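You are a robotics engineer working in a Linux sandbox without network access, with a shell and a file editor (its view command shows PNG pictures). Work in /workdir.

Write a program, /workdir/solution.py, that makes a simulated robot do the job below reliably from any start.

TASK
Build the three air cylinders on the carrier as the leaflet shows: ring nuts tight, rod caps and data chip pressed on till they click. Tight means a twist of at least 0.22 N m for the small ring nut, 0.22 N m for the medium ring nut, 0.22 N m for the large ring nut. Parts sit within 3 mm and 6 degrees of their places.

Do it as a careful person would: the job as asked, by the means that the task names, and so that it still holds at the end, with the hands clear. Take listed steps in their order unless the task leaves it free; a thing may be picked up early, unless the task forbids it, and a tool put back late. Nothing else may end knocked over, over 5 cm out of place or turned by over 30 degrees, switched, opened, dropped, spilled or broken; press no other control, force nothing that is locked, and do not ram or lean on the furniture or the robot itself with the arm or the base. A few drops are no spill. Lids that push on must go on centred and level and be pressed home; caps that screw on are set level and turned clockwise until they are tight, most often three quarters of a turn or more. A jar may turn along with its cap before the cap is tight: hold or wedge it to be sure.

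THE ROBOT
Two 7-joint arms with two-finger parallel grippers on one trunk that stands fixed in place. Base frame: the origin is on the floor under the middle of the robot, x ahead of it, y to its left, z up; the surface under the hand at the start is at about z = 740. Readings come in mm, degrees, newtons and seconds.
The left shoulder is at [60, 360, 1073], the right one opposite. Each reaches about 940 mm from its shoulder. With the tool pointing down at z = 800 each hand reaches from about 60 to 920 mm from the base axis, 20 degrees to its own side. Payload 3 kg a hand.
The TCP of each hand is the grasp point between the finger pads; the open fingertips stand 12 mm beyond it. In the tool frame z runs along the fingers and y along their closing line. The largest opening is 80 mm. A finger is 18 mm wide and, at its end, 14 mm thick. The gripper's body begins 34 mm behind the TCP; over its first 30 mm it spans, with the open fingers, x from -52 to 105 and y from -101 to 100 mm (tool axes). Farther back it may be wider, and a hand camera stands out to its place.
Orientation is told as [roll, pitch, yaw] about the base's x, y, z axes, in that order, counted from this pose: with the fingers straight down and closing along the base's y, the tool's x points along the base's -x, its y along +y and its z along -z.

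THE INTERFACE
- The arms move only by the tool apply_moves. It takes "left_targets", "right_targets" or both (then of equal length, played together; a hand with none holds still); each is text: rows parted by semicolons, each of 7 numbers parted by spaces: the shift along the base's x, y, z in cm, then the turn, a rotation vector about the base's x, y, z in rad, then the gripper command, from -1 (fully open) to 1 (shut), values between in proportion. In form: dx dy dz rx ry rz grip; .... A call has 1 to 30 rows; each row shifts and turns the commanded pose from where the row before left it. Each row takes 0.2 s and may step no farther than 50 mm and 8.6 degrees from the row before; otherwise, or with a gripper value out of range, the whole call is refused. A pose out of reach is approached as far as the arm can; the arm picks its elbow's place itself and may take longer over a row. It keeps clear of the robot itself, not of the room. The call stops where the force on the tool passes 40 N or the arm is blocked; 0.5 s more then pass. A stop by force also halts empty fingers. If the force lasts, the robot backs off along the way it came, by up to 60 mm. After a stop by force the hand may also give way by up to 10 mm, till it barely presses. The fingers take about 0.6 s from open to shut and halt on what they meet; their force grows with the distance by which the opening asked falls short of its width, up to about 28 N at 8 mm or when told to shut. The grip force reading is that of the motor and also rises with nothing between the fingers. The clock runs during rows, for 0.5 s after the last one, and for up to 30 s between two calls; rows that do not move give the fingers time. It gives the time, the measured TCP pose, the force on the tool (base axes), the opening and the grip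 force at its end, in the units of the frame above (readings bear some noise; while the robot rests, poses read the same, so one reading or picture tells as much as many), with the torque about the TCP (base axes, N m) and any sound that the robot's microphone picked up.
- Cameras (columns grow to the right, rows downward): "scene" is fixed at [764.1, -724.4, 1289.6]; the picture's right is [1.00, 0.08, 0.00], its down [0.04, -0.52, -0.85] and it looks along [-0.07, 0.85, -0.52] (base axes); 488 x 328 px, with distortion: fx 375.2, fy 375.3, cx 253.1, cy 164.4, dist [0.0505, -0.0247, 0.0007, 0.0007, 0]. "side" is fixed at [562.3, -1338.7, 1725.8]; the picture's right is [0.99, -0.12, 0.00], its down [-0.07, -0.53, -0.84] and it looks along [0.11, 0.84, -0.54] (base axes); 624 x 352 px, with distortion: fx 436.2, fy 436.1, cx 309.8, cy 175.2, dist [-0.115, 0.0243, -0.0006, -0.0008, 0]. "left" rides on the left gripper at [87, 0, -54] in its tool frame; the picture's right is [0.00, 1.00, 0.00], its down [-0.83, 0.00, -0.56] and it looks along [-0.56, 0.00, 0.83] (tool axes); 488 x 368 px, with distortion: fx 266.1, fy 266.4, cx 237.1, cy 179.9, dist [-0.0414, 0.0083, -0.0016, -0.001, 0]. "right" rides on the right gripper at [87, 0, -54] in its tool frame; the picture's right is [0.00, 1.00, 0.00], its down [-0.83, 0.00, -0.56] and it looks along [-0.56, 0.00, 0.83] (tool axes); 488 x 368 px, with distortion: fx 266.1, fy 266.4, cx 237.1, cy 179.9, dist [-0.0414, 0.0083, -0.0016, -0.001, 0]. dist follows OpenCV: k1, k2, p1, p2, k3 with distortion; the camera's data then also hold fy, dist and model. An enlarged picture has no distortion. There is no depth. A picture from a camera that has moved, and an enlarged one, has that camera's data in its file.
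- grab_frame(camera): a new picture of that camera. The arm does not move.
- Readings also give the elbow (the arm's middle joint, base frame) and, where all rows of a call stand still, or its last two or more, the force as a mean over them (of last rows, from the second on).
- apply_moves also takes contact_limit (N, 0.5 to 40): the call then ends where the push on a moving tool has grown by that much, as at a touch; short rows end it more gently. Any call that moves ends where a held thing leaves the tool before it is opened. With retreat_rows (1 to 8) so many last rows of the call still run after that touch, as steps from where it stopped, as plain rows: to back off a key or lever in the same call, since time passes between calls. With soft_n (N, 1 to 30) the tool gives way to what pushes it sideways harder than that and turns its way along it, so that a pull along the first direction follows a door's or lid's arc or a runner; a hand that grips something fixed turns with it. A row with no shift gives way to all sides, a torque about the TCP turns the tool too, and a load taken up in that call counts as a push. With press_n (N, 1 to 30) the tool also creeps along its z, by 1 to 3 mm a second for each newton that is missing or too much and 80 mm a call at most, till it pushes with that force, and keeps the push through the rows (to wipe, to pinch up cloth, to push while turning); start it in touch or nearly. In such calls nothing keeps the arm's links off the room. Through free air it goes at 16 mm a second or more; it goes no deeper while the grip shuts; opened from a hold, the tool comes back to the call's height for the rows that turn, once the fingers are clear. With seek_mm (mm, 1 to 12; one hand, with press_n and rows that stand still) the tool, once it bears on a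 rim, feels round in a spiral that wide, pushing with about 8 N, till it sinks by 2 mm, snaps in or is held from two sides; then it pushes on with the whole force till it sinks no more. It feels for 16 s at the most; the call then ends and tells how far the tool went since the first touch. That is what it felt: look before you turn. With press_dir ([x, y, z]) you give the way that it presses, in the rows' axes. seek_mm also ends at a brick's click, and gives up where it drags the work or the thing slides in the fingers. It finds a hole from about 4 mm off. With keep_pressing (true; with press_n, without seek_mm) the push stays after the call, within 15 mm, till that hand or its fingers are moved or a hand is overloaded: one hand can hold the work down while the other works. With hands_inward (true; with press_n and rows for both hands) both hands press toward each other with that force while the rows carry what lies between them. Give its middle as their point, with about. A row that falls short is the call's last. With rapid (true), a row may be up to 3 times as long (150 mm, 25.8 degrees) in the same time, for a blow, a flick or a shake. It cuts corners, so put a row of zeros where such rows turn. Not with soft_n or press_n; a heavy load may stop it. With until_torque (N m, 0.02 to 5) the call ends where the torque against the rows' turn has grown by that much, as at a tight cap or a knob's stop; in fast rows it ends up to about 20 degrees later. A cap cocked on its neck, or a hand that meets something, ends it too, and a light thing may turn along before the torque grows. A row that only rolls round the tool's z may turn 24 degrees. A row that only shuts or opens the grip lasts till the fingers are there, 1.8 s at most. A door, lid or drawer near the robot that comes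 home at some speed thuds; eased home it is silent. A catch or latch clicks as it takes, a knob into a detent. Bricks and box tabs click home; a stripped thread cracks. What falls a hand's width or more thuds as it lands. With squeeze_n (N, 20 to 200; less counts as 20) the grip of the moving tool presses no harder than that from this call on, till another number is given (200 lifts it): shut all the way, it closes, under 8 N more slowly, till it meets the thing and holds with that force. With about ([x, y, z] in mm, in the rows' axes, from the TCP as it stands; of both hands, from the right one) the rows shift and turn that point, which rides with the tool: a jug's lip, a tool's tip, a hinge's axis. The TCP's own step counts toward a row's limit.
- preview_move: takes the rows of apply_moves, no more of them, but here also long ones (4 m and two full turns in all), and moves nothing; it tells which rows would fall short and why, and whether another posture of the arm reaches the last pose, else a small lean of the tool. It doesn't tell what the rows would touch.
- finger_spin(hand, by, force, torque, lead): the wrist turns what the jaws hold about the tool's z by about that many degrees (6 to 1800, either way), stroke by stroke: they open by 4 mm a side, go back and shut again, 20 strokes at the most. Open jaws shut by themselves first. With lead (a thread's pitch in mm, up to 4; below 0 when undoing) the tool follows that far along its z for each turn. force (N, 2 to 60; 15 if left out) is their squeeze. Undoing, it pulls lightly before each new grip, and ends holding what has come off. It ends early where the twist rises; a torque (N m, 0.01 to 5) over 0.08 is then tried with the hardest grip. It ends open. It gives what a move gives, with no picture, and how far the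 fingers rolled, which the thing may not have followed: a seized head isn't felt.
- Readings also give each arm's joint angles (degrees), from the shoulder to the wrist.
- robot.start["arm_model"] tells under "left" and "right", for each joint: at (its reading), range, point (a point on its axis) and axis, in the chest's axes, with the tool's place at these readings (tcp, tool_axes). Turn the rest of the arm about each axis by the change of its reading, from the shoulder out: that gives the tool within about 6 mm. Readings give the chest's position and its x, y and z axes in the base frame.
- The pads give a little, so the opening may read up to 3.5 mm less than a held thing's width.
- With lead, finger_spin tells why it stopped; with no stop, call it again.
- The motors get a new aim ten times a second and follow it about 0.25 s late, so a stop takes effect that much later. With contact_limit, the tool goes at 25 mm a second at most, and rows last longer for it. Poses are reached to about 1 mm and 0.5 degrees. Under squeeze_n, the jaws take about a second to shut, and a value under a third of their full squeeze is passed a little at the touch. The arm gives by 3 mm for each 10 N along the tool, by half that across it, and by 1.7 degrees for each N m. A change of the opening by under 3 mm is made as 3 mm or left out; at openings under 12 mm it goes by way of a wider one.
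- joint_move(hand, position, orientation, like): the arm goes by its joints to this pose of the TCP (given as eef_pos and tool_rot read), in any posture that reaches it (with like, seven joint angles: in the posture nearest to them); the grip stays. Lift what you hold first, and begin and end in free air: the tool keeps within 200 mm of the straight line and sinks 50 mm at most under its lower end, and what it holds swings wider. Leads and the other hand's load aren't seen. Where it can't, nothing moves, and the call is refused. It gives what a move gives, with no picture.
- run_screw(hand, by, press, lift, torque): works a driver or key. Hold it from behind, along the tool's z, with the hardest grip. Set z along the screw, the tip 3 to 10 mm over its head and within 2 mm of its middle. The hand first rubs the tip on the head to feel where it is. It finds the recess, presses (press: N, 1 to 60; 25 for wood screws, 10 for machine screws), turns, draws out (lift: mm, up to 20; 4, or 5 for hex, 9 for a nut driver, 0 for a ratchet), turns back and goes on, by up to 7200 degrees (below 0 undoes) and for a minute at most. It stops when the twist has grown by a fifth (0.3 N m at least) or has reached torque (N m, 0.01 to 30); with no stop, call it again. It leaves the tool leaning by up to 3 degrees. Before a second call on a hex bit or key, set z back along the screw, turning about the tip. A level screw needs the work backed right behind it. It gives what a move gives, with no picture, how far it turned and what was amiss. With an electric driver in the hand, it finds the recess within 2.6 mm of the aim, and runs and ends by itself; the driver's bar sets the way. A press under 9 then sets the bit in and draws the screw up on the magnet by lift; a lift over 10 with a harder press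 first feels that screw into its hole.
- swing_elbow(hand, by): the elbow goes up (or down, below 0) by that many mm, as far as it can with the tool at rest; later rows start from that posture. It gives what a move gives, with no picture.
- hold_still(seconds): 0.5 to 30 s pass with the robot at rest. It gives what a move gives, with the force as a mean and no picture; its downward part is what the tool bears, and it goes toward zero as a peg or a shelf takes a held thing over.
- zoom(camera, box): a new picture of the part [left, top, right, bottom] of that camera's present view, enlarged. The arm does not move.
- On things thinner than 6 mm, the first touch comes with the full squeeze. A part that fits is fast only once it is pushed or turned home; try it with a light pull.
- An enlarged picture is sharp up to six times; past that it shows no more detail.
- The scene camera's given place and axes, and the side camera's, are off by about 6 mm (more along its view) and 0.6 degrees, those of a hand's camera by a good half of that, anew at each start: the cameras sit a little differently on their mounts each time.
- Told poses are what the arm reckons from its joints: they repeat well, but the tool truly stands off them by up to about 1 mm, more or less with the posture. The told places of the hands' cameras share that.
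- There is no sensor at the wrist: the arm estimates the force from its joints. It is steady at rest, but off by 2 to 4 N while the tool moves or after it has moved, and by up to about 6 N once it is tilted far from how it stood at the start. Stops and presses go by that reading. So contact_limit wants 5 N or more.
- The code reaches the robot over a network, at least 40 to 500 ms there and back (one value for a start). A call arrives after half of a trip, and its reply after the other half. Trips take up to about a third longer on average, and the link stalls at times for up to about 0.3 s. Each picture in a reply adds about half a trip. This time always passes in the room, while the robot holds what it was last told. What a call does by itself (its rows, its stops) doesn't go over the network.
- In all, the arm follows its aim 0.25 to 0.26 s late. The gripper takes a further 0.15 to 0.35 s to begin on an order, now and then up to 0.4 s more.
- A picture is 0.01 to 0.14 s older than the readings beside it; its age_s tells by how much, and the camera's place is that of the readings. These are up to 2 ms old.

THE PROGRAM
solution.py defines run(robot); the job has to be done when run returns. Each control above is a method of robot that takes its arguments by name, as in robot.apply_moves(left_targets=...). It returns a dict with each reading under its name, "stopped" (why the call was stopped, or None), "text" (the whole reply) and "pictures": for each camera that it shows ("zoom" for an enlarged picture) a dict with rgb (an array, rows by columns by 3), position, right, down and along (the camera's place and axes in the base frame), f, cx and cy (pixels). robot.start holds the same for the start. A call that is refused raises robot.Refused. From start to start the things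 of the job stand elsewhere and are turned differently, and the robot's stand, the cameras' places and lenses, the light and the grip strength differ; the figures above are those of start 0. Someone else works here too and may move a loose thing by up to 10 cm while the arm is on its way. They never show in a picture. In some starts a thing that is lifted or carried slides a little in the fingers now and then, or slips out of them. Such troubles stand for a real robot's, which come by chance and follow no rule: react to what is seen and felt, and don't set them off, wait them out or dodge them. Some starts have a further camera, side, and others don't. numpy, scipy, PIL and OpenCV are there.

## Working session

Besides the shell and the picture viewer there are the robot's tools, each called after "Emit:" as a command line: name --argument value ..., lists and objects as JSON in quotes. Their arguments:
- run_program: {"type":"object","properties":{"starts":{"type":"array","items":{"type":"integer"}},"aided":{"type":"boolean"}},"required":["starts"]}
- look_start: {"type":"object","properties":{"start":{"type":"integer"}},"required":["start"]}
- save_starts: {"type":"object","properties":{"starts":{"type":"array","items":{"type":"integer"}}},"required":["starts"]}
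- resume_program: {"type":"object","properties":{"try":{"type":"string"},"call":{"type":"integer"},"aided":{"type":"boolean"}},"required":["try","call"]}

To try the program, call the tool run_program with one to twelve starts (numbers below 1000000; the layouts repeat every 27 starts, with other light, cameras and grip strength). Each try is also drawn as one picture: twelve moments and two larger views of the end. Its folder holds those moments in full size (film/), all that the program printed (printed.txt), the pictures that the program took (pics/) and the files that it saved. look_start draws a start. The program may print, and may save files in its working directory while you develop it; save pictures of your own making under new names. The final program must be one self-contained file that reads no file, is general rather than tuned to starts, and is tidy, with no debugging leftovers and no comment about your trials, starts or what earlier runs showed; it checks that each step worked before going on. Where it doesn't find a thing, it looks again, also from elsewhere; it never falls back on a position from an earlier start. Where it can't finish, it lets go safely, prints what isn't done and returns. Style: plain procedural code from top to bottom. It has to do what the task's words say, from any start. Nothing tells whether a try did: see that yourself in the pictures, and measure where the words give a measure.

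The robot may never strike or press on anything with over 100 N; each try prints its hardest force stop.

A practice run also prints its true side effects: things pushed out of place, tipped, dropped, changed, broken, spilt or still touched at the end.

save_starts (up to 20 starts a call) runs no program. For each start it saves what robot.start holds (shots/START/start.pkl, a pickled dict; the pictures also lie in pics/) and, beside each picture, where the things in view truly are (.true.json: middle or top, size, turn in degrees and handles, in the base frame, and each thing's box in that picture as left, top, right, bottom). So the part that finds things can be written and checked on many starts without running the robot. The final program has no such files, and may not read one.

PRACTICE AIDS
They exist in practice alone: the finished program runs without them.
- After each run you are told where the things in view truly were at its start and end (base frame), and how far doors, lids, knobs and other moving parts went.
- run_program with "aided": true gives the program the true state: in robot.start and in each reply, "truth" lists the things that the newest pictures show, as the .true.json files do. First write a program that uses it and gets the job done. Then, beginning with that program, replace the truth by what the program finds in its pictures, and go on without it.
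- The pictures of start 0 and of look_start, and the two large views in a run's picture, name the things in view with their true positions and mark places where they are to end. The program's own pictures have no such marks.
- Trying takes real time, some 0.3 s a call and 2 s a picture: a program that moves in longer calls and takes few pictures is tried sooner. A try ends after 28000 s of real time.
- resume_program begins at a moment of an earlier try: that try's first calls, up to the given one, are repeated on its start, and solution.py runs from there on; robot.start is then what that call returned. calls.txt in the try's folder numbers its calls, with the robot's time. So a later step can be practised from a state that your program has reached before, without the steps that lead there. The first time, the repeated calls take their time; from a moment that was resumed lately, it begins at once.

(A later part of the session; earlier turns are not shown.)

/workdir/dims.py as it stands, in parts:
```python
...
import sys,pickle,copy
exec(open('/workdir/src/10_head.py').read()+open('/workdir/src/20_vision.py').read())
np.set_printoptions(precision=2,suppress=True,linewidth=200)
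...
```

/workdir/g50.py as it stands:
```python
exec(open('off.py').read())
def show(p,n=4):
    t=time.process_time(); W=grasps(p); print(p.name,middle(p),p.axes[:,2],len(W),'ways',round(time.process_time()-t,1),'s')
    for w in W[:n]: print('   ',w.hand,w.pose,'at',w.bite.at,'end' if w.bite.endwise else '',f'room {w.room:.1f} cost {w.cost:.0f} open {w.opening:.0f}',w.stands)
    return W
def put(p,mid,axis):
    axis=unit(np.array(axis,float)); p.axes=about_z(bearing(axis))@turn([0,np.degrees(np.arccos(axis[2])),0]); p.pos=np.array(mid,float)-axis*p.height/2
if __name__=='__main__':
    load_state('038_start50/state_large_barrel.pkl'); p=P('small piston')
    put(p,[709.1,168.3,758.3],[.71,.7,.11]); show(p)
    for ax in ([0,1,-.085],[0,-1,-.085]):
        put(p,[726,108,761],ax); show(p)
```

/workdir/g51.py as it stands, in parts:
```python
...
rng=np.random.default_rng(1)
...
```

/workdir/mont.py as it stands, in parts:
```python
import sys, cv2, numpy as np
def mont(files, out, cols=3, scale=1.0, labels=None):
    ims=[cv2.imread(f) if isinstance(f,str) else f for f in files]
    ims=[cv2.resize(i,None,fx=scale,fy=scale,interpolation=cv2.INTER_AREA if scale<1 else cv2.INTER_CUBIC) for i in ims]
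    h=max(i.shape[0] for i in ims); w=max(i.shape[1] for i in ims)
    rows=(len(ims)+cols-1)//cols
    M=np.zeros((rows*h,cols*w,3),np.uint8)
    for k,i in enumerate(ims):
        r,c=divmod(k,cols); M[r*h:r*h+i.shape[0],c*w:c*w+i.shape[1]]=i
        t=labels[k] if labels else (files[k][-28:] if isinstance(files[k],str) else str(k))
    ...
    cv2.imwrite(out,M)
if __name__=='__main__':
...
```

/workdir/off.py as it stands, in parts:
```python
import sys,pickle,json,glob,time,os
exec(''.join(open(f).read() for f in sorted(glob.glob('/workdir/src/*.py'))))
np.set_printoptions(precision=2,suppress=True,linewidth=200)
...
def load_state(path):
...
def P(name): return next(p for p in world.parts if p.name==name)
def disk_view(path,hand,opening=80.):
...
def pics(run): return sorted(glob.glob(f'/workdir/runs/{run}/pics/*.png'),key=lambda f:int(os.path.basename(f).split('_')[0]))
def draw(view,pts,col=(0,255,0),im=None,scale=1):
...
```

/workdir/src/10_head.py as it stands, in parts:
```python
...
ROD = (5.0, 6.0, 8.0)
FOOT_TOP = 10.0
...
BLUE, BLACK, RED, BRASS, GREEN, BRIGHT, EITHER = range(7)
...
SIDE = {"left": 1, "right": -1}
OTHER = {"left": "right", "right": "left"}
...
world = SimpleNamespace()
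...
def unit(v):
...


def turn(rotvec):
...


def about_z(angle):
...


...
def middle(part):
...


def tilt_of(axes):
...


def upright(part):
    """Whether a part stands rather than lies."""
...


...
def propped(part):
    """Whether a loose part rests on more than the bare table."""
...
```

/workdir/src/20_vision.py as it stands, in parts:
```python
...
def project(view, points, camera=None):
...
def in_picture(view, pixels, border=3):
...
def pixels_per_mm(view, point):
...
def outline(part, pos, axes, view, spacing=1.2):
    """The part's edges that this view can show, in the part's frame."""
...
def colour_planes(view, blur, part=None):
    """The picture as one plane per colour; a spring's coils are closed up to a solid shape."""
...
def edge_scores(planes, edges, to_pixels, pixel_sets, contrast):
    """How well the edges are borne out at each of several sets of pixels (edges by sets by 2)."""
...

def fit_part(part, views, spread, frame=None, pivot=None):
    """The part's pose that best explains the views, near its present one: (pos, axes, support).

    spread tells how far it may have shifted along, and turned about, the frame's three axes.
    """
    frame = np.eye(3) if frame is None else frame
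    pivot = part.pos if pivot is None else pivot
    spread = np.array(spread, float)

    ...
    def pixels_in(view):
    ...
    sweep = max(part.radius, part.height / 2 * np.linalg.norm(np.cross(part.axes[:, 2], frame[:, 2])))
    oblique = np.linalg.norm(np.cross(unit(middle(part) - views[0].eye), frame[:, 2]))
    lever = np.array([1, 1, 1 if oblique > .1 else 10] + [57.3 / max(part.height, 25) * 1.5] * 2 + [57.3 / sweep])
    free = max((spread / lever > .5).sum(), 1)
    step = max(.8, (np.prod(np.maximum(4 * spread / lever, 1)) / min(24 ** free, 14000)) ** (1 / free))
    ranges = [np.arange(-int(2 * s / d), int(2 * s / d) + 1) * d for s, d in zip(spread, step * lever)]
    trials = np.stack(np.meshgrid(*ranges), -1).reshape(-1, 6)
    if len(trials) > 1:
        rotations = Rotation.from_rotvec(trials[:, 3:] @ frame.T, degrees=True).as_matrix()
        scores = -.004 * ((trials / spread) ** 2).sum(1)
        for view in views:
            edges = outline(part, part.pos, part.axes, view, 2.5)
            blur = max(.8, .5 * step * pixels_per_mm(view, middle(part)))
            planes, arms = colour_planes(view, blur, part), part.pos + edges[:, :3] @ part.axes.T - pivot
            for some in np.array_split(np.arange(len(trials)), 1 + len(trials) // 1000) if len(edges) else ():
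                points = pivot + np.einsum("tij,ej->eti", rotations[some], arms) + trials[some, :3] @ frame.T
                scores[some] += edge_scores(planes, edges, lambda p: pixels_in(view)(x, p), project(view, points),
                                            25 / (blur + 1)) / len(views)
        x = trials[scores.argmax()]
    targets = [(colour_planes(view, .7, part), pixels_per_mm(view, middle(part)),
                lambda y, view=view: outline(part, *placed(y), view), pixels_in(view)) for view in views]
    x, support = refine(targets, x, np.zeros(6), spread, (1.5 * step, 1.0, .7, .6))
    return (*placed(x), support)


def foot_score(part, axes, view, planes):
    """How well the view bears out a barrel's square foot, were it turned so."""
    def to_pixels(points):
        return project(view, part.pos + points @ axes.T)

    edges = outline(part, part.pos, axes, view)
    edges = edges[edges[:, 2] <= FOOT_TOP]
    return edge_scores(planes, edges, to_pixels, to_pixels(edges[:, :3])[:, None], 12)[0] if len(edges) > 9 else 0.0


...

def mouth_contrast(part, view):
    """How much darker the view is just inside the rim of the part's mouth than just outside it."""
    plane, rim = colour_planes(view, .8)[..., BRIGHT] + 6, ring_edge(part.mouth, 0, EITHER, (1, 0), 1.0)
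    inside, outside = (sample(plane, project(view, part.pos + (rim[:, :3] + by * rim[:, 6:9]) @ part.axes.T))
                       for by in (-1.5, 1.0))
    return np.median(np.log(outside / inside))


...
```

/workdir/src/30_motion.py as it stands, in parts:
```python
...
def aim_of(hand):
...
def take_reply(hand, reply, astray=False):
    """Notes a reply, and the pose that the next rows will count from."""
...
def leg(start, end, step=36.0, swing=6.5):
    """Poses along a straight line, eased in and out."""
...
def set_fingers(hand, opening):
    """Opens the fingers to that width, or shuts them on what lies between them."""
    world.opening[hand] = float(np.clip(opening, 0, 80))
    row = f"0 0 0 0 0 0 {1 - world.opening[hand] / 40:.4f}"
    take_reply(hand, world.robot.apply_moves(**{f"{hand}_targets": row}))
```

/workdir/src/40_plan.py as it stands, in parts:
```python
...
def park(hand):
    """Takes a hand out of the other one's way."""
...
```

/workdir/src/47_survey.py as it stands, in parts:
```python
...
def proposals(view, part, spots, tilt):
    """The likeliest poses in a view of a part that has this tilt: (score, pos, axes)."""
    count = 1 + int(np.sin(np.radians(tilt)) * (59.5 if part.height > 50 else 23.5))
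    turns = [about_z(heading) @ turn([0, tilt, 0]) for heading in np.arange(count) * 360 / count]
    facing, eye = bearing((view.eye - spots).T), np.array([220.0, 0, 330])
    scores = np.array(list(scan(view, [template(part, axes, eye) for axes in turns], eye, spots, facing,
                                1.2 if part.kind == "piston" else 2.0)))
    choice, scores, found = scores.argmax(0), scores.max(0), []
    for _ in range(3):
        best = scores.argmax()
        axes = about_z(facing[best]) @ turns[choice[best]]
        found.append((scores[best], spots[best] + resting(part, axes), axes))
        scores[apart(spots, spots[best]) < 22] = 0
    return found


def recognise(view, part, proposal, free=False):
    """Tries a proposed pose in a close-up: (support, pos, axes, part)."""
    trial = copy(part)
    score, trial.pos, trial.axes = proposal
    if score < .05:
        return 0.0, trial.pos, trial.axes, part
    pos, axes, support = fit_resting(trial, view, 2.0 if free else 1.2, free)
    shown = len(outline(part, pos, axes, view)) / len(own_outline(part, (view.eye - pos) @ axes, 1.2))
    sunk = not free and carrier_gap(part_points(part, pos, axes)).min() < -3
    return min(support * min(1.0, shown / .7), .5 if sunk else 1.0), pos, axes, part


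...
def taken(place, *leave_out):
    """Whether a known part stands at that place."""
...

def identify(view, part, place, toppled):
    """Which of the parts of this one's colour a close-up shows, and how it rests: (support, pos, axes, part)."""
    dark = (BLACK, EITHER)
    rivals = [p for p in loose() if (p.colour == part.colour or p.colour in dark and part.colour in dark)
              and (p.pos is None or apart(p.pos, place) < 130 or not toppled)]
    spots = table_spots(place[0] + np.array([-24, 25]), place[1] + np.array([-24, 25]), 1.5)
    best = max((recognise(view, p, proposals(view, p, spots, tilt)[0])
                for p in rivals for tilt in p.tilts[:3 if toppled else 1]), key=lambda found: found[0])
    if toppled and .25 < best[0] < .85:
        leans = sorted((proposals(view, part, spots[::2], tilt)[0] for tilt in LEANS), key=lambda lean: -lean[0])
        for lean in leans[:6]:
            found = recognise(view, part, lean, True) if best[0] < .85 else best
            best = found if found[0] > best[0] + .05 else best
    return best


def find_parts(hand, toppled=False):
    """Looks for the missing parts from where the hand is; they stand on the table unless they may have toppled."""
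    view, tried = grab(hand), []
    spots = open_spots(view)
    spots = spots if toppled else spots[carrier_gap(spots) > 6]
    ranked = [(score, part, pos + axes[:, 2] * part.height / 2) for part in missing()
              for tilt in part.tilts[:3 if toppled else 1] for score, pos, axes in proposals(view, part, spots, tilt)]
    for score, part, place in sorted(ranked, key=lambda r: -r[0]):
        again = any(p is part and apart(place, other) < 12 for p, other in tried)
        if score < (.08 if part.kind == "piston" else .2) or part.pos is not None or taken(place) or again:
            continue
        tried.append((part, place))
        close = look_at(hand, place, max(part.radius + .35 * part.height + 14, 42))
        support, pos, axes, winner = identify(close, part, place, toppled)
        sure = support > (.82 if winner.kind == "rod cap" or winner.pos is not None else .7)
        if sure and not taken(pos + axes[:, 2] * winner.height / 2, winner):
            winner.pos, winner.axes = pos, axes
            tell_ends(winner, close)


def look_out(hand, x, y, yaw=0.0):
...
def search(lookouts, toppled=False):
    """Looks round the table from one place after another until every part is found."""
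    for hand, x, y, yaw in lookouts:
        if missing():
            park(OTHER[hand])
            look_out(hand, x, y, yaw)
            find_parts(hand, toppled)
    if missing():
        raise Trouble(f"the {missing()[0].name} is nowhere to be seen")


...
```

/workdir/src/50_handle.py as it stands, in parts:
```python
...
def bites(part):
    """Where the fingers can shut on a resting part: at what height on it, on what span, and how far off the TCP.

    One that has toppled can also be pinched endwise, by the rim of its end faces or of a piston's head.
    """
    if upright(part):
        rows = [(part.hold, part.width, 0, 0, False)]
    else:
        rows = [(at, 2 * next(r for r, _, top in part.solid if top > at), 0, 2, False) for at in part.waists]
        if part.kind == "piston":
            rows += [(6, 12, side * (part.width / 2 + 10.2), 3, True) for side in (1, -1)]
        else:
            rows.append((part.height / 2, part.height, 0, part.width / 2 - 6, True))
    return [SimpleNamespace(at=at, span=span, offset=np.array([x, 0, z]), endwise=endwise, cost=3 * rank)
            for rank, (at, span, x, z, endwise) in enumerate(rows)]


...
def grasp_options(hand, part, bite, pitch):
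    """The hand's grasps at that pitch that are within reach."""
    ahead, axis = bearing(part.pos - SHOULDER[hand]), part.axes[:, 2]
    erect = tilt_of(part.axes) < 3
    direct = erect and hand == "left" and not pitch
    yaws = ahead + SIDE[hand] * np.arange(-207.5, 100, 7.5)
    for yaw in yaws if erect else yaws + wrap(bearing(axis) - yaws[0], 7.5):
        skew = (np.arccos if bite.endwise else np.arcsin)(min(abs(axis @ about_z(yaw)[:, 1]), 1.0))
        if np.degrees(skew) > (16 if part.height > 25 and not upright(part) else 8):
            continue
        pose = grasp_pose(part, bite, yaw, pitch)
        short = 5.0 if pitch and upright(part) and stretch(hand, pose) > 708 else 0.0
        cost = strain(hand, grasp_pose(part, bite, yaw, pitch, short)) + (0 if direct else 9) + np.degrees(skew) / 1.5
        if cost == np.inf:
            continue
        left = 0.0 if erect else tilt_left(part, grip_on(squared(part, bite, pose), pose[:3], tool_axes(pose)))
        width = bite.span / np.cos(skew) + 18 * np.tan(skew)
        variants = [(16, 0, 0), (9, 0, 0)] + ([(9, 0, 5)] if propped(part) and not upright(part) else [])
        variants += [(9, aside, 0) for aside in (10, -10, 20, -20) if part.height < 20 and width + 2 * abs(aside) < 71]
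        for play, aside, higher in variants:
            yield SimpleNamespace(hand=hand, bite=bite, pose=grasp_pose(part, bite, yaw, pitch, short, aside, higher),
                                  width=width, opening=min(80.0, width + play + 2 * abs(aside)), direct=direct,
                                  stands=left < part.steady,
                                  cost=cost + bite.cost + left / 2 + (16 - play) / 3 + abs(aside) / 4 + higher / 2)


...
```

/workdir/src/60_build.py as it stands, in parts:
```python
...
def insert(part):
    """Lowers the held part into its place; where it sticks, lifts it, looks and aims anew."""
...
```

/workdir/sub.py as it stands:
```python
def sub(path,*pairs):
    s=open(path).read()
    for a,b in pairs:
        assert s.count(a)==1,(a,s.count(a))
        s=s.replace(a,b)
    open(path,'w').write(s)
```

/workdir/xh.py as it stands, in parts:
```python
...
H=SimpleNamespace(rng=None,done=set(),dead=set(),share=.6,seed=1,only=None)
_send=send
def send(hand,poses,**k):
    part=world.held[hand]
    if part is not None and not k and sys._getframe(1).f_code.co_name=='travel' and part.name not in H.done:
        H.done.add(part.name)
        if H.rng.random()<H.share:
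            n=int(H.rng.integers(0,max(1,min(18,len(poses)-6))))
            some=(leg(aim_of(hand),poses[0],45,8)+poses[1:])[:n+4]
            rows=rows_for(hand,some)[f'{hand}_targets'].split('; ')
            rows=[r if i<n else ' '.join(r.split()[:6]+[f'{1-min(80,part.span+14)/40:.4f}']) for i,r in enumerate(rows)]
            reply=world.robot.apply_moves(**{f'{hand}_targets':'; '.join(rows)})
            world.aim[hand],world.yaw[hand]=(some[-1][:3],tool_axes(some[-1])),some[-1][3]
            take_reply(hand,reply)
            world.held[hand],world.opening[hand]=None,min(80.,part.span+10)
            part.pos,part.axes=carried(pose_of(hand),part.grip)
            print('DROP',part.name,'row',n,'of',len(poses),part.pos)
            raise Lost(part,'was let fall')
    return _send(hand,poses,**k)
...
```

```bash
cd /workdir && cat > /tmp/e1.py <<'EOF'
import sys; sys.path.insert(0,'/workdir')
from sub import sub
V='/workdir/src/20_vision.py'
sub(V,
('''def fit_part(part, views, spread, frame=None, pivot=None):''',
'''def trial_scores(part, views, pivot, trials, step):
    """How well the views bear out the part after each of many trials: a shift, and a turn about the pivot."""
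    rotations, scores = turn(trials[:, 3:]), np.zeros(len(trials))
    for view in views:
        edges = outline(part, part.pos, part.axes, view, 2.5)
        blur = max(.8, .5 * step * pixels_per_mm(view, middle(part)))
        planes, arms = colour_planes(view, blur, part), part.pos + edges[:, :3] @ part.axes.T - pivot
        for some in np.array_split(np.arange(len(trials)), 1 + len(trials) // 1000) if len(edges) else ():
            points = pivot + np.einsum("tij,ej->eti", rotations[some], arms) + trials[some, :3]
            scores[some] += edge_scores(planes, edges, lambda p: project(view, part.pos + p @ part.axes.T),
                                        project(view, points), 25 / (blur + 1))
    return scores / len(views)


def fit_part(part, views, spread, frame=None, pivot=None):'''),
('''        rotations = Rotation.from_rotvec(trials[:, 3:] @ frame.T, degrees=True).as_matrix()
        scores = -.004 * ((trials / spread) ** 2).sum(1)
        for view in views:
            edges = outline(part, part.pos, part.axes, view, 2.5)
            blur = max(.8, .5 * step * pixels_per_mm(view, middle(part)))
            planes, arms = colour_planes(view, blur, part), part.pos + edges[:, :3] @ part.axes.T - pivot
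            for some in np.array_split(np.arange(len(trials)), 1 + len(trials) // 1000) if len(edges) else ():
                points = pivot + np.einsum("tij,ej->eti", rotations[some], arms) + trials[some, :3] @ frame.T
                scores[some] += edge_scores(planes, edges, lambda p: pixels_in(view)(x, p), project(view, points),
                                            25 / (blur + 1)) / len(views)
        x = trials[scores.argmax()]
''','''        scores = trial_scores(part, views, pivot, trials @ np.kron(np.eye(2), frame.T), step)
        x = trials[(scores - .004 * ((trials / spread) ** 2).sum(1)).argmax()]
'''))
s=open(V).read()
a=s.index('def foot_score('); b=s.index('def mouth_contrast(')
s=s[:a]+'''def foot_turn(part, view):
    """A barrel's axes, turned about its length so that its square foot best matches the view."""
    planes = colour_planes(view, 2.0)

    def score(axes):
        def to_pixels(points):
            return project(view, part.pos + points @ axes.T)

        edges = outline(part, part.pos, axes, view)
        edges = edges[edges[:, 2] <= FOOT_TOP]
        return edge_scores(planes, edges, to_pixels, to_pixels(edges[:, :3])[:, None], 12)[0] if len(edges) > 9 else 0

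    return max((part.axes @ about_z(roll) for roll in sorted(range(-45, 45, 3), key=abs)), key=score)


def fit_resting(part, view, shift):
    """Like fit_part, for a part at rest; only one that is propped may rise or tilt."""
    trial, lying = copy(part), abs(part.axes[2, 2]) < .97
    if propped(part):
        sight = unit(middle(part) - view.eye)
        across, slide = unit(np.cross(view.axes[1], sight)), min(shift, 1.5)
        frame = np.array([across, np.cross(sight, across), sight]).T
        return fit_part(part, [view], (slide, slide, .5, 1, 1, 1), frame, middle(part))
    if part.foot and not lying:
        trial.foot = 0.0
        trial.pos = fit_part(trial, [view], (shift, shift, .01, .01, .01, .01), pivot=middle(trial))[0]
        trial.foot, shift = part.foot, .8
        trial.axes = foot_turn(trial, view)
    swing = 4 if lying else 1.5 if part.foot else .01
    return fit_part(trial, [view], (shift, shift, .01, .01, .01, swing), pivot=middle(trial))


def fit_propped(part, views):
    """Like fit_part, for a part that may lean on something: random trials close in on what all the views show."""
    trial, random, sight = copy(part), np.random.default_rng(0), unit(middle(part) - views[0].eye)
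    trial.pos, trial.foot = part.pos - 6 * sight, 0.0
    unseen = np.array([[*10 * sight, 0, 0, 0], [0, 0, 0, *7 * np.cross(sight, part.axes[:, 2])]])
    scatter = unseen.T @ unseen + np.diag(np.repeat([1.5, 240 / max(part.height, 34)], 3) ** 2)
    for step in (1.5, 1.2, 1, .8, .6, .6, .6):
        pivot, trials = middle(trial), random.multivariate_normal(np.zeros(6), scatter, 1500)
        best = trials[np.argsort(-trial_scores(trial, views, pivot, trials, step))[:30]]
        rotation, scatter = turn(best[:, 3:].mean(0)), 1.3 * np.cov(best.T) + .02 * np.eye(6)
        trial.pos, trial.axes = pivot + rotation @ (trial.pos - pivot) + best[:, :3].mean(0), rotation @ trial.axes
    if part.foot:
        trial.foot = part.foot
        trial.axes = foot_turn(trial, views[0])
    return fit_part(trial, views, (.3, .3, .3, .5, .5, .5), pivot=middle(trial))


'''+s[b:]
open(V,'w').write(s)
S='/workdir/src/47_survey.py'
sub(S,
('''def recognise(view, part, proposal, free=False):
    """Tries a proposed pose in a close-up: (support, pos, axes, part)."""
    trial = copy(part)
''','''def recognise(views, part, proposal):
    """Tries a proposed pose: (support, pos, axes, part). It takes more than one close-up to lift it off the table."""
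    trial, view, free = copy(part), views[0], len(views) > 1
'''),
('''    pos, axes, support = fit_resting(trial, view, 2.0 if free else 1.2, free)
''','''    pos, axes, support = fit_propped(trial, views) if free else fit_resting(trial, view, 1.2)
'''),
('''    return min(support * min(1.0, shown / .7), .5 if sunk else 1.0), pos, axes, part
''','''    return min(support * min(1.0, shown / .7) + .1 * free, .5 if sunk else 1.0), pos, axes, part
'''),
('''def identify(view, part, place, toppled):
    """Which of the parts of this one's colour a close-up shows, and how it rests: (support, pos, axes, part)."""
    dark = (BLACK, EITHER)
''','''def sights_of(place, view):
    """The close-up, and up to two earlier ones of the same search that show the place from other sides."""
    views = [view]
    for other in world.close_ups:
        alike = max(unit(place - other.eye) @ unit(place - known.eye) for known in views)
        if other.hand == view.hand and alike < .97 and in_picture(other, project(other, place), 120):
            views.append(other)
    world.close_ups.append(view)
    return views[:3]


def identify(views, part, place, toppled):
    """Which of the parts of this one's colour the close-ups show, and how it rests: (support, pos, axes, part)."""
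    view, dark = views[0], (BLACK, EITHER)
'''),
('''    best = max((recognise(view, p, proposals(view, p, spots, tilt)[0])
''','''    best = max((recognise([view], p, proposals(view, p, spots, tilt)[0])
'''),
('''    if toppled and .25 < best[0] < .85:
''','''    if len(views) > 1 and .25 < best[0] < .85:
'''),
('''recognise(view, part, lean, True) if''','''recognise(views, part, lean) if'''),
('''        support, pos, axes, winner = identify(close, part, place, toppled)
        sure = support > (.82 if winner.kind == "rod cap" or winner.pos is not None else .7)
        if sure and not taken''','''        views = sights_of(place, close) if toppled else [close]
        support, pos, axes, winner = identify(views, part, place, toppled)
        doubtful = winner.kind == "rod cap" or winner.pos is not None or toppled and len(views) == 1
        if support > (.82 if doubtful else .7) and not taken'''),
('''    park(OTHER[hand])
    look_out(*near[0])
''','''    world.close_ups = []
    park(OTHER[hand])
    look_out(*near[0])
'''))
EOF
python3 /tmp/e1.py && cat > bench.py <<'EOF'
exec(open('off.py').read())
import re
CASES=[('028_start21',330),('031_start15',80),('031_start15',230),('031_start18',179),('031_start20',138),('031_start26',None),('028_start22',157),('031_start25',165),('031_start3',None)]
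def cases(runs):
    for run in runs:
        L=open(f'runs/{run}/log.txt').read().splitlines()
        for i,l in enumerate(L):
            if l.startswith('!!! LOST'):
                name=l[9:].split(' [')[0]; call=int(re.search(r'\] \[(\d+)\]',l)[1])
                T=[eval(m[5:]) for m in L[i+1:i+12] if m.startswith("   T {'name': '"+name)]
                end=next((int(m[1]) for x in L[i+1:] if (m:=re.search(r'\[(\d+)\] t=',x)) ),call+150)
                if T: yield run,call,end,name,np.array(T[0]['centre']),T[0]['tilt']
def test(run,call,end,name,c,tilt,state=None,limit=4):
    load_state(state or f'{run}/state_lost{call}.pkl'); p=P(name); p.pos=None; p.fitted=False; world.close_ups=[]; world.held={h:None for h in SIDE}
    hand='left'; out=[]; eyes=[]
    for f in pics(run):
        n=int(os.path.basename(f).split('_')[0])
        if not call<n<=end: continue
        if f.endswith(('left.png','right.png')): hand=os.path.basename(f)[:-4].split('_')[1]; continue
        if not f.endswith('zoom.png'): continue
        v=disk_view(f,hand)
        if v.tcp[2]<world.table+250 or not in_picture(v,project(v,c),120) or any(np.linalg.norm(v.eye-e)<5 for e in eyes): continue
        if pixels_per_mm(v,c)*p.height>340: continue
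        eyes.append(v.eye); ray=c-v.eye; place=v.eye+ray*(world.table+(p.height/2 if tilt<45 else p.radius*.7)-v.eye[2])/ray[2]
        t0=time.process_time(); views=sights_of(place,v); s,pos,axes,w=identify(views,p,place,True)
        out.append(f'{n}/{len(views)}: {s:.2f} e{np.linalg.norm(pos+axes[:,2]*w.height/2-c):.1f} t{tilt_of(axes):.0f} {"" if w is p else w.name} ({time.process_time()-t0:.0f}s)')
        if len(out)>=limit: break
    print(run,call,name,c,tilt,'::',' | '.join(out),flush=True)
if __name__=='__main__':
    if len(sys.argv)>1:
        for case in cases([os.path.basename(d) for a in sys.argv[1:] for d in sorted(glob.glob(f'runs/{a}*'))]): test(*case)
    else:
        test('037_start50',190,300,'small piston',np.array([709.1,168.3,758.3]),84,'038_start50/state_large_barrel.pkl')
        for case in cases(['028_start21','028_start22','031_start15','031_start18','031_start20','031_start25','031_start26','031_start3']):
            if 3<case[5]<177 or case[4][2]>775 and 'piston' not in case[3]: test(*case)
EOF
time python3 bench.py
```

```text
037_start50 190 small piston [709.1 168.3 758.3] 84 :: 202/1: 0.50 e10.1 t95  (1s) | 212/2: 0.85 e0.2 t84  (5s) | 222/3: 0.77 e0.1 t84  (7s) | 259/1: 0.50 e10.3 t95  (1s)
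028_start21 330 large guide bush [780. 305. 757.] 23 :: 380/1: 0.33 e5.1 t130  (0s) | 389/2: 1.00 e1.6 t23  (1s) | 396/3: 0.84 e1.7 t23  (4s) | 403/3: 0.96 e2.2 t24  (2s)
028_start22 157 small piston [574.  66. 751.] 92 :: 
031_start15 80 small barrel [801. 286. 783.] 0 :: 107/1: 0.33 e34.9 t91  (1s) | 114/2: 0.69 e3.2 t1  (6s) | 122/3: 0.83 e2.7 t0  (7s) | 133/3: 0.61 e1.6 t1  (7s)
031_start15 230 large barrel [677.  52. 777.] 16 :: 278/1: 0.40 e7.4 t0  (1s) | 286/2: 0.80 e1.5 t17  (7s) | 293/3: 0.79 e1.2 t16  (8s) | 323/1: 0.40 e7.6 t0  (1s)
031_start18 179 small piston [726. 108. 761.] 95 :: 273/1: 0.50 e15.6 t95  (0s)
031_start20 138 medium barrel [703.  -4. 768.] 74 :: 177/1: 0.47 e8.4 t91  (1s) | 189/2: 0.94 e2.1 t74  (3s) | 196/3: 0.92 e0.6 t74  (3s) | 218/3: 0.86 e1.5 t74  (3s)
031_start20 244 large barrel [802. -58. 764.] 91 :: 246/1: 0.25 e29.2 t91  (0s) | 308/1: 0.65 e2.1 t91  (1s)
031_start20 355 small piston [569. -25. 749.] 95 :: 425/1: 0.82 e1.2 t95  (0s)
031_start25 165 small piston [603. 161. 752.] 90 :: 
031_start25 331 large spring [682. -22. 752.] 90 :: 
031_start25 628 small rod cap [ 572. -201.  749.] 90 :: 
031_start25 670 small rod cap [658. 102. 749.] 90 :: 
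031_start26 80 small barrel [849. 294. 757.] 91 :: 
031_start26 108 medium barrel [675.  55. 776.] 18 :: 137/1: 0.42 e18.8 t91  (1s) | 146/2: 0.86 e2.1 t20  (3s) | 153/3: 0.78 e1.0 t18  (8s) | 181/1: 0.35 e18.5 t91  (1s)
031_start3 198 large barrel [746. -62. 764.] 91 :: 
031_start3 285 medium piston [666. 298. 751.] 97 :: 
031_start3 296 medium piston [666. 298. 751.] 97 :: 320/1: 0.41 e15.0 t98 large piston (1s) | 336/1: 0.68 e7.7 t97  (1s)
031_start3 476 large spring [694. -26. 752.] 90 :: 
031_start3 533 small guide bush [653. 314. 753.] 116 :: 
real	1m33.595s
user	1m27.386s
sys	0m3.044s
```

```bash
cd /workdir && cat > bench2.py <<'EOF'
exec(open('bench.py').read().split("if __name__")[0])
def false_test(run,call,end,name,c,tilt,state=None,limit=30):
    load_state(state or f'{run}/state_lost{call}.pkl'); p=P(name); p.pos=None; p.fitted=False; world.close_ups=[]; world.held={h:None for h in SIDE}
    hand='left'; out=[]
    for f in pics(run):
        n=int(os.path.basename(f).split('_')[0])
        if not call<n<=end: continue
        if f.endswith(('left.png','right.png')): hand=os.path.basename(f)[:-4].split('_')[1]; continue
        if not f.endswith('zoom.png'): continue
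        v=disk_view(f,hand)
        if v.tcp[2]<world.table+250: continue
        h,w_=v.rgb.shape[:2]; ray=np.array([*((np.array([w_/2,h/2])-v.centre)/v.f),1])@v.axes; place=v.eye+ray*(world.table+p.radius*.7-v.eye[2])/ray[2]
        if taken(place): continue
        views=sights_of(place,v)
        if len(views)<2: continue
        s,pos,axes,w=identify(views,p,place,True)
        e=np.linalg.norm(pos+axes[:,2]*w.height/2-c)
        out.append(f'{n}/{len(views)}:{s:.2f}'+(f'(e{e:.0f})' if e<40 else '')+('' if w is p else '*'))
        if len(out)>=limit: break
    print(run,call,name,'::',' '.join(out),flush=True)
if sys.argv[1]=='a':
    false_test('037_start50',170,300,'small piston',np.array([709.1,168.3,758.3]),84,'038_start50/state_large_barrel.pkl')
    for case in cases(['028_start21','031_start18']):
        if 3<case[5]<177: false_test(*case)
else:
    for case in cases(['031_start20','031_start26','031_start3','031_start25']):
        if 3<case[5]<177: false_test(*case,limit=16)
EOF
(OMP_NUM_THREADS=1 python3 bench2.py a > /tmp/a.txt 2>&1 & OMP_NUM_THREADS=1 python3 bench2.py b > /tmp/b.txt 2>&1; wait); cat /tmp/a.txt /tmp/b.txt
```

```text
037_start50 170 small piston :: 212/2:0.84(e0) 216/2:0.00 217/2:0.46 218/2:0.74(e7) 222/3:0.77(e0) 223/3:0.77(e0) 224/3:0.79(e0) 225/3:0.81(e0) 227/3:0.08 234/2:0.58 239/2:0.41 240/2:0.45 268/3:0.68(e1) 269/3:0.69(e1) 270/3:0.70(e1) 272/3:0.65(e8) 277/2:0.44 283/2:0.00 288/3:0.74(e0) 289/3:0.74(e0) 290/3:0.50(e14) 292/3:0.79(e0)
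028_start21 330 large guide bush :: 389/2:1.00(e2) 390/2:1.00(e2) 391/2:1.00(e2) 392/2:0.14 396/3:0.84(e2) 397/3:0.84(e2) 398/3:0.84(e2) 399/3:0.20 400/3:0.84(e2) 403/3:0.96(e2) 404/3:0.96(e2) 405/3:0.96(e2) 406/2:0.00 407/2:0.08 408/2:0.00 409/3:0.14 412/3:0.85(e2) 413/3:0.85(e2) 414/3:0.85(e2) 415/3:0.25 431/3:0.86(e2) 432/3:0.85(e2) 433/3:0.25(e6) 434/3:0.18 435/3:0.24(e6) 437/3:0.17 444/2:0.00 445/2:0.00 446/2:0.00 448/2:0.08(e24)
031_start18 179 small piston :: 231/2:0.10 234/2:0.12 236/3:0.16 249/2:0.51 270/2:0.09 284/2:0.40 285/2:0.49 286/2:0.38
031_start20 138 medium barrel :: 186/2:0.38* 187/2:0.27* 189/2:0.97(e2) 192/2:0.69(e3) 196/3:0.92(e1) 197/3:0.49* 218/3:0.86(e1) 219/3:0.85(e1) 220/3:0.87(e1) 221/3:0.51* 225/3:0.89(e1) 226/3:0.45* 228/3:0.49* 235/2:0.16 236/2:0.18 241/3:0.90(e1)
031_start20 244 large barrel :: 274/2:0.18 286/2:0.33 313/2:0.12* 319/2:0.17 332/2:0.18 337/2:0.38 340/2:0.45* 352/2:0.23 353/2:0.27* 354/2:0.16
031_start20 355 small piston :: 375/2:0.21 381/2:0.45 383/2:0.50 384/3:0.33 388/2:0.53* 390/2:0.51* 396/2:0.44 397/3:0.15 399/2:0.35 407/2:0.73 429/2:0.34* 434/2:0.69 436/2:0.25* 442/2:0.49* 446/2:0.70 452/3:0.41
031_start26 80 small barrel :: 
031_start26 108 medium barrel :: 146/2:0.87(e1) 147/2:0.34 149/2:0.48* 153/3:0.81(e1) 154/3:0.61* 158/2:0.20 165/3:0.23 167/2:0.21 182/2:0.42* 187/2:0.21 188/3:0.22 189/3:0.26 194/2:0.86(e3) 195/3:0.30* 197/3:0.49* 198/2:0.88(e3)
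031_start3 198 large barrel :: 
031_start3 285 medium piston :: 
031_start3 296 medium piston :: 
031_start3 476 large spring :: 
031_start3 533 small guide bush :: 540/2:0.47
031_start25 165 small piston :: 
031_start25 331 large spring :: 
031_start25 628 small rod cap :: 
031_start25 670 small rod cap :: 
```

```bash
cd /workdir && cat > bench3.py <<'EOF'
exec(open('bench.py').read().split("if __name__")[0])
from mont import mont
IM=[]
def false_show(run,call,end,name,want,state=None):
    load_state(state or f'{run}/state_lost{call}.pkl'); p=P(name); p.pos=None; p.fitted=False; world.close_ups=[]; world.held={h:None for h in SIDE}
    hand='left'
    for f in pics(run):
        n=int(os.path.basename(f).split('_')[0])
        if not call<n<=end: continue
        if f.endswith(('left.png','right.png')): hand=os.path.basename(f)[:-4].split('_')[1]; continue
        if not f.endswith('zoom.png'): continue
        v=disk_view(f,hand)
        if v.tcp[2]<world.table+250: continue
        h,w_=v.rgb.shape[:2]; ray=np.array([*((np.array([w_/2,h/2])-v.centre)/v.f),1])@v.axes; place=v.eye+ray*(world.table+p.radius*.7-v.eye[2])/ray[2]
        if taken(place): continue
        views=sights_of(place,v)
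        if n not in want: continue
        s,pos,axes,w=identify(views,p,place,True)
        print(n,s,pos,axes[:,2])
        for u in views[:2]:
            e=outline(w,pos,axes,u); IM.append(draw(u,pos+e[:,:3]@axes.T))
false_show('031_start20',355,460,'small piston',(407,434,446))
false_show('037_start50',170,300,'small piston',(218,),'038_start50/state_large_barrel.pkl')
mont(IM,'/tmp/m.png',4,.8)
EOF
python3 bench3.py
```

```text
407 0.7258992805755395 [851.18 251.07 734.23] [0.35 0.08 0.93]
434 0.6899798081776881 [844.57 249.85 744.78] [0.47 0.11 0.87]
446 0.696590909090909 [834.08 256.59 773.03] [ 0.19 -0.98  0.05]
218 0.7367112810707457 [670.47 129.35 751.11] [0.69 0.71 0.16]
```

View /tmp/m.png

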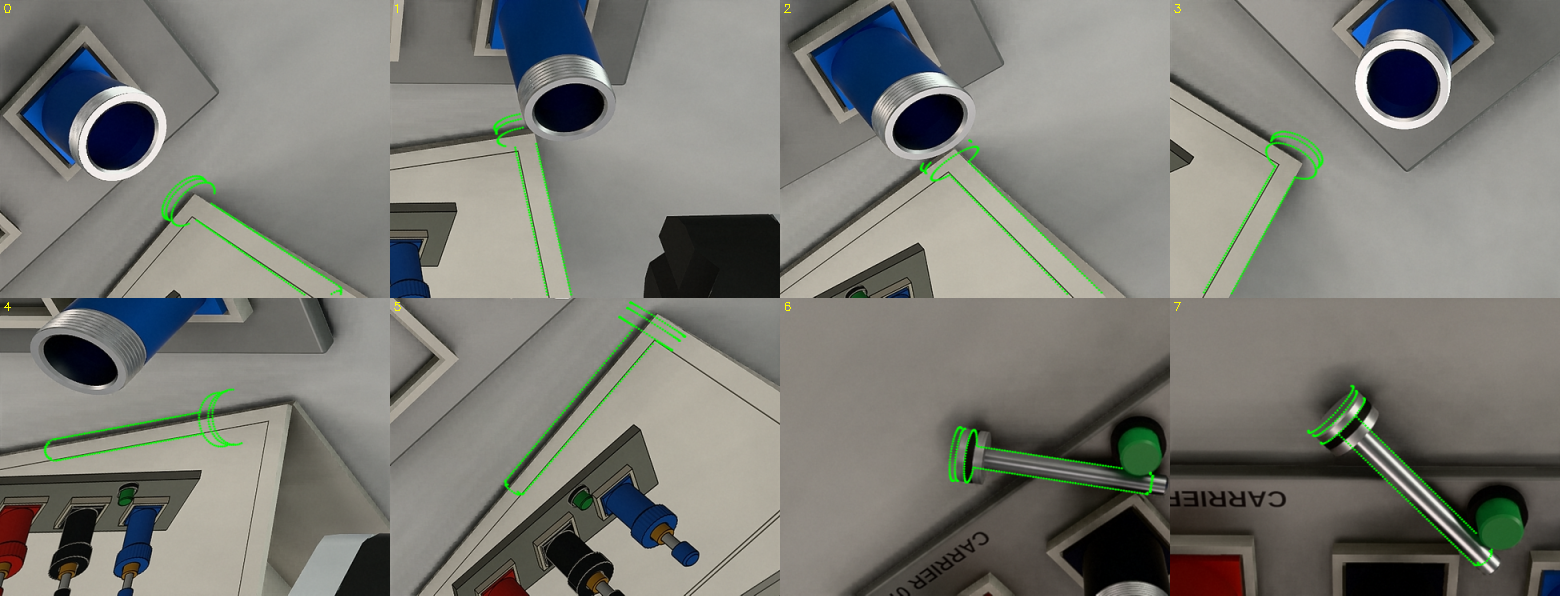

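```bash
cd /workdir && cat > bench4.py <<'EOF'
exec(open('bench.py').read().split("if __name__")[0])
def go(run,call,end,name,c,state=None,want=None):
    load_state(state or f'{run}/state_lost{call}.pkl'); p=P(name); p.pos=None; p.fitted=False; world.close_ups=[]; world.held={h:None for h in SIDE}
    hand='left'; out=[]
    for f in pics(run):
        n=int(os.path.basename(f).split('_')[0])
        if not call<n<=end: continue
        if f.endswith(('left.png','right.png')): hand=os.path.basename(f)[:-4].split('_')[1]; continue
        if not f.endswith('zoom.png'): continue
        v=disk_view(f,hand)
        if v.tcp[2]<world.table+250: continue
        h,w_=v.rgb.shape[:2]; ray=np.array([*((np.array([w_/2,h/2])-v.centre)/v.f),1])@v.axes; place=v.eye+ray*(world.table+p.radius*.7-v.eye[2])/ray[2]
        if taken(place): continue
        views=sights_of(place,v)
        if want and n not in want: continue
        s,pos,axes,w=identify(views,p,place,True)
        if s<.55: continue
        hd=copy(w); hd.pos,hd.axes,hd.sides=pos,axes,[]
        hs=fit_part(hd,views,(.1,)*3+(.1,)*3,pivot=middle(hd))[2]
        out.append(f'{n}/{len(views)}:{s:.2f},h{hs:.2f},e{np.linalg.norm(middle(hd)-c):.0f}')
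    print(run,' '.join(out),flush=True)
if sys.argv[1]=='a':
  go('037_start50',170,300,'small piston',np.array([709.1,168.3,758.3]),'038_start50/state_large_barrel.pkl',(212,218,222,223,234,268,270,272,288,290))
  go('039_start50',152,160,'small piston',np.array([601,134,749]))
  go('028_start22',157,170,'small piston',np.array([574,66,749]))
  go('031_start25',165,180,'small piston',np.array([602,160,749]))
  go('031_start3',285,296,'medium piston',np.array([666,298,751]))
else:
  go('031_start20',355,460,'small piston',np.array([569,-25,749]),None,(388,390,407,425,434,446))
  go('031_start18',179,290,'small piston',np.array([726,108,761]),None,(249,273,285))
  go('035_start18',179,290,'small piston',np.array([726,108,761]),'031_start18/state_lost179.pkl')
EOF
(OMP_NUM_THREADS=1 python3 bench4.py a > /tmp/a.txt 2>&1 & OMP_NUM_THREADS=1 python3 bench4.py b > /tmp/b.txt 2>&1; wait); cat /tmp/a.txt /tmp/b.txt; ls runs/035_start18/pics | head -30 | tr '\n' ' '
```

```text
037_start50 212/2:0.84,h0.67,e0 218/2:0.74,h0.50,e7 222/3:0.77,h0.66,e0 223/3:0.77,h0.66,e0 234/2:0.58,h0.26,e117 268/3:0.68,h0.52,e1 270/3:0.70,h0.52,e1 272/3:0.65,h0.44,e8 288/3:0.74,h0.62,e0
039_start50 
028_start22 
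031_start25 
031_start3 
031_start20 407/2:0.73,h0.22,e411 425/1:0.83,h0.68,e1 434/2:0.69,h0.20,e411 446/2:0.70,h0.23,e362
031_start18 
035_start18 
215_scene.json 215_scene.png 217_zoom.json 217_zoom.png 218_zoom.json 218_zoom.png 220_left.json 220_left.png 221_zoom.json 221_zoom.png 224_zoom.json 224_zoom.png 
```

```bash
cd /workdir && python3 - <<'EOF'
from sub import sub
sub('src/20_vision.py',('''    trial.pos, trial.foot = part.pos - 6 * sight, 0.0
''','''    trial.pos, trial.foot = part.pos - 6 * sight, 0.0
    if part.kind == "piston":  # only the rod's ends count, as any straight edge would bear out the rest
        trial.sides = [(r, z, z + 15, colour) for r, bottom, top, colour in part.sides for z in (bottom, top - 15)]
'''))
EOF
(OMP_NUM_THREADS=1 python3 bench4.py a > /tmp/a.txt 2>&1 & OMP_NUM_THREADS=1 python3 bench4.py b > /tmp/b.txt 2>&1; wait); cat /tmp/a.txt /tmp/b.txt
```

```text
037_start50 212/2:0.73,h0.62,e1 218/2:0.66,h0.51,e8 222/3:0.68,h0.60,e1 223/3:0.77,h0.64,e0 234/2:0.56,h0.57,e86 268/3:0.70,h0.54,e0 270/3:0.70,h0.53,e0 272/3:0.56,h0.38,e8 288/3:0.74,h0.61,e0
039_start50 
028_start22 
031_start25 
031_start3 
031_start20 425/1:0.83,h0.68,e1
031_start18 
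035_start18 
```

```bash
cd /workdir && python3 - <<'EOF'
from sub import sub
sub('src/47_survey.py',('+ .1 * free,','+ .15 * free,'))
sub('src/50_handle.py',
('''            rows += [(6, 12, side * (part.width / 2 + 10.2), 3, True) for side in (1, -1)]
''','''            rod = ROD[part.size]
            rows += [(6, 12, x, z, True) for x, z in ((rod + 10.2, 3), (-rod - 10.2, 3), (0, rod + 13.3))]
'''),
('''([(9, 0, 5)] if propped(part) and not upright(part) else [])''','''[(9, 0, 5)] * (propped(part) and not (upright(part) or bite.endwise))'''))
sub('src/30_motion.py',
('''    take_reply(hand, world.robot.apply_moves(**{f"{hand}_targets": row}))
''','''    for _ in range(3):
        take_reply(hand, world.robot.apply_moves(**{f"{hand}_targets": row}))
        if not world.reply["stopped"]:
            break
'''))
sub('xh.py',("n=int(H.rng.integers(0,max(1,min(18,len(poses)-6))))","n=int(H.rng.integers(int(.35*len(poses)),len(poses)-1))"),
("some=(leg(aim_of(hand),poses[0],45,8)+poses[1:])[:n+4]","""allp=leg(aim_of(hand),poses[0],45,8)+poses[1:]+poses[-1:]*4
            if n>20: _send(hand,allp[:n-20]); allp=allp[n-20:]; n=20
            some=allp[:n+4]"""),
("and part.name not in H.done:","and sys._getframe(2).f_code.co_name=='line_up' and part.name not in H.done:"))
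EOF
python3 g50.py; python3 g51.py | awk '{print}' | cut -c1-130 | head -40; ./mk.sh dev.py xd.py xh.py; grep -n "stopped" src/*.py | cut -c1-150
```

```text
small piston [709.1 168.3 758.3] [0.71 0.7  0.11] 47 ways 6.9 s
    left [667.38 148.33 756.69 -37.91   0.  ] at 6 end room 9.6 cost 79 open 31 False
    left [667.38 148.33 756.69 -37.91   0.  ] at 6 end room 11.1 cost 81 open 24 False
    left [668.7  149.81 756.69 -45.41   0.  ] at 6 end room 9.1 cost 79 open 23 False
    left [668.7  149.81 756.69 -45.41   0.  ] at 6 end room 6.6 cost 77 open 30 False
small piston [726. 108. 761.] [ 0.    1.   -0.08] 97 ways 4.4 s
    left [722.2   66.15 782.46  -0.    12.  ] at 6 end room 8.8 cost 81 open 30 False
    right [722.2   66.15 782.46   0.    12.  ] at 6 end room 8.8 cost 81 open 30 False
    left [719.14  66.15 781.52  -0.    22.  ] at 6 end room 9.7 cost 82 open 30 False
    left [717.69  66.15 780.86  -0.    27.  ] at 6 end room 10.1 cost 83 open 30 False
small piston [726. 108. 761.] [ 0.   -1.   -0.08] 56 ways 4.3 s
    left [722.2  149.85 782.46  -0.    12.  ] at 6 end room 8.8 cost 80 open 30 False
    left [719.14 149.85 781.52  -0.    22.  ] at 6 end room 10.0 cost 82 open 30 False
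    left [717.69 149.85 780.86  -0.    27.  ] at 6 end room 10.1 cost 83 open 30 False
    right [719.14 149.85 781.52   0.    22.  ] at 6 end room 10.0 cost 83 open 30 False
[691. 277.] 52 z 15 tilt 86 ('left', 6, False, np.float64(4.7), array([-121.,    0.]), np.False_)
2027 solution.py
world attrs never set: set()
src/30_motion.py:40:    if astray or reply["stopped"] or (free and (np.linalg.norm(tcp - aim) > 2 or np.abs(tool - axes).max() > .025)):
src/30_motion.py:55:    """Plays one row per pose. Gives why the arm stopped early, or None."""
src/30_motion.py:62:        if part is not None and ("left the tool" in (reply["stopped"] or "") or opening_of(hand) < part.span - 5):
src/30_motion.py:66:        if world.reply["stopped"]:
src/30_motion.py:67:            return world.reply["stopped"]
src/30_motion.py:81:    """Moves through the waypoints. Gives why the arm stopped early, or None."""
src/30_motion.py:94:        if not world.reply["stopped"]:
src/40_plan.py:227:    stopped = send(hand, poses + [goal])
src/40_plan.py:228:    if stopped:
src/40_plan.py:229:        raise Trouble(f"the {hand} arm was stopped on its way ({stopped})")
src/60_build.py:58:    """Lowers the held part's foot to that height. Gives by how much it has stopped short."""
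src/60_build.py:148:    return "twist" in (world.reply["stopped"] or "")
src/90_run.py:52:        print(f"stopped: {trouble}")Traceback (most recent call last):
  File "/workdir/g51.py", line 23, in <module>
    n+=1; W=grasps(p); w=W[0] if W else None
            ~~~~~~^^^
  File "<string>", line 1419, in grasps
  File "<string>", line 1406, in grasp_options
TypeError: can't multiply sequence by non-int of type 'numpy.bool'
```

```bash
cd /workdir && python3 - <<'EOF'
from sub import sub
sub('src/50_handle.py',
('''        variants = [(16, 0, 0), (9, 0, 0)] + [(9, 0, 5)] * (propped(part) and not (upright(part) or bite.endwise))
''','''        variants = [(16, 0, 0), (9, 0, 0)] + [(9, 0, 5)] * bool(propped(part) and not (upright(part) or bite.endwise))
'''))
EOF
python3 g51.py | sed 's/np.float64//; s/np.False_/F/; s/np.True_/T/; s/array//' | cut -c1-100 | paste - - | head -40; ./mk.sh dev.py xd.py xh.py
```

```text
[691. 277.] 52 z 15 tilt 86 ('left', 6, False, (4.7), ([-121.,    0.]), F)	[643. 223.] 194 z 9 tilt 95 ('right', 60, False, (13.1), ([14., 22.]), T)
[673. 233.] 109 z 9 tilt 95 ('left', 60, False, (2.5), ([-56.,   0.]), F)	[685.  56.] 145 z 16 tilt 103 ('left', 78, False, (15.7), ([-35.,  22.]), T)
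[660.  91.] 270 z 9 tilt 95 ('left', 78, False, (7.3), ([-97., -42.]), T)	[668. 151.] 353 z 15 tilt 87 ('left', 60, False, (10.4), ([-7.,  0.]), F)
[668.  63.] 349 z 15 tilt 87 ('left', 60, False, (7.9), ([-11.,   0.]), F)	[644. 163.] 165 z 9 tilt 95 ('left', 60, False, (28.6), ([-15.,  22.]), T)
[646. 193.] 307 z 9 tilt 95 ('right', 42, False, (7.9), ([119.,  22.]), T)	[699.  90.] 302 z 16 tilt 85 ('right', 6, True, (11.0), ([32.,  0.]), F)
[691. 158.] 271 z 9 tilt 95 ('left', 6, True, (10.0), ([ -6., -12.]), F)	[655. 241.] 246 z 9 tilt 95 ('right', 60, False, (10.6), ([66., 22.]), T)
[719.  72.] 289 z 24 tilt 91 ('right', 6, True, (12.3), ([19., 12.]), F)	[659.  42.] 308 z 9 tilt 95 ('right', 42, False, (9.7), ([135.,   0.]), F)
[667.  22.] 232 z 13 tilt 99 ('right', 60, False, (13.5), ([45., 27.]), T)	[662. 193.] 290 z 9 tilt 95 ('left', 6, False, (3.2), ([-55., -12.]), F)
[642. 202.] 331 z 9 tilt 95 ('left', 60, False, (14.2), ([-29., -12.]), F)	[723. 259.] 238 z 21 tilt 95 ('left', 6, False, (5.2), ([ 65., -12.]), F)
[665. 227.] 76 z 9 tilt 95 ('left', 6, True, (9.6), ([-14.,   0.]), F)	[723.  37.] 297 z 20 tilt 97 ('right', 6, True, (12.0), ([27., 22.]), F)
[656. 121.] 114 z 9 tilt 95 ('left', 60, False, (10.5), ([-58.,  22.]), T)	[641.  91.] 152 z 9 tilt 95 ('left', 60, False, (30.0), ([-28.,  22.]), T)
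[651. 191.] 137 z 9 tilt 95 ('left', 42, False, (14.3), ([-43.,  12.]), T)	[674. 167.] 71 z 9 tilt 95 ('left', 42, False, (2.3), ([-124.,  -12.]), F)
[647.  90.] 275 z 9 tilt 95 ('right', 42, False, (9.8), ([110.,   0.]), F)	[710.  55.] 135 z 18 tilt 99 ('right', 6, True, (10.5), ([45., 12.]), F)
[699. 247.] 262 z 16 tilt 103 ('left', 6, True, (11.4), ([-8.,  0.]), F)	[677. 141.] 132 z 16 tilt 102 ('left', 60, False, (8.1), ([-48.,  22.]), T)
[651.  75.] 102 z 9 tilt 95 ('left', 60, False, (11.2), ([-70.,  22.]), T)	[671. 105.] 208 z 16 tilt 103 ('right', 60, False, (17.8), ([28., 27.]), T)
[689.  77.] 48 z 16 tilt 86 ('left', 25, False, (4.9), ([-132.,    0.]), F)	[691. 232.] 106 z 18 tilt 105 ('left', 6, True, (7.5), ([16.,  0.]), F)
[717. 162.] 54 z 21 tilt 85 ('left', 6, True, (8.8), ([-36.,  12.]), F)	[725.  54.] 264 z 24 tilt 100 ('left', 6, True, (12.5), ([-13.,  27.]), F)
[659. 126.] 83 z 9 tilt 95 ('left', 6, True, (18.6), ([-7.,  0.]), F)	[724. 125.] 351 z 17 tilt 90 ('left', 6, False, (5.0), ([-189.,   12.]), F)
[671. 127.] 339 z 15 tilt 87 ('left', 42, False, (13.4), ([-21., -12.]), F)	[676. 193.] 137 z 16 tilt 103 ('left', 60, False, (7.6), ([-43.,  22.]), T)
[678. 156.] 6 z 15 tilt 86 ('left', 42, False, (17.0), ([6., 0.]), F)	[689. 282.] 103 z 15 tilt 102 ('left', 6, False, (3.3), ([-70.,  22.]), F)
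2027 solution.py
world attrs never set: set()
```

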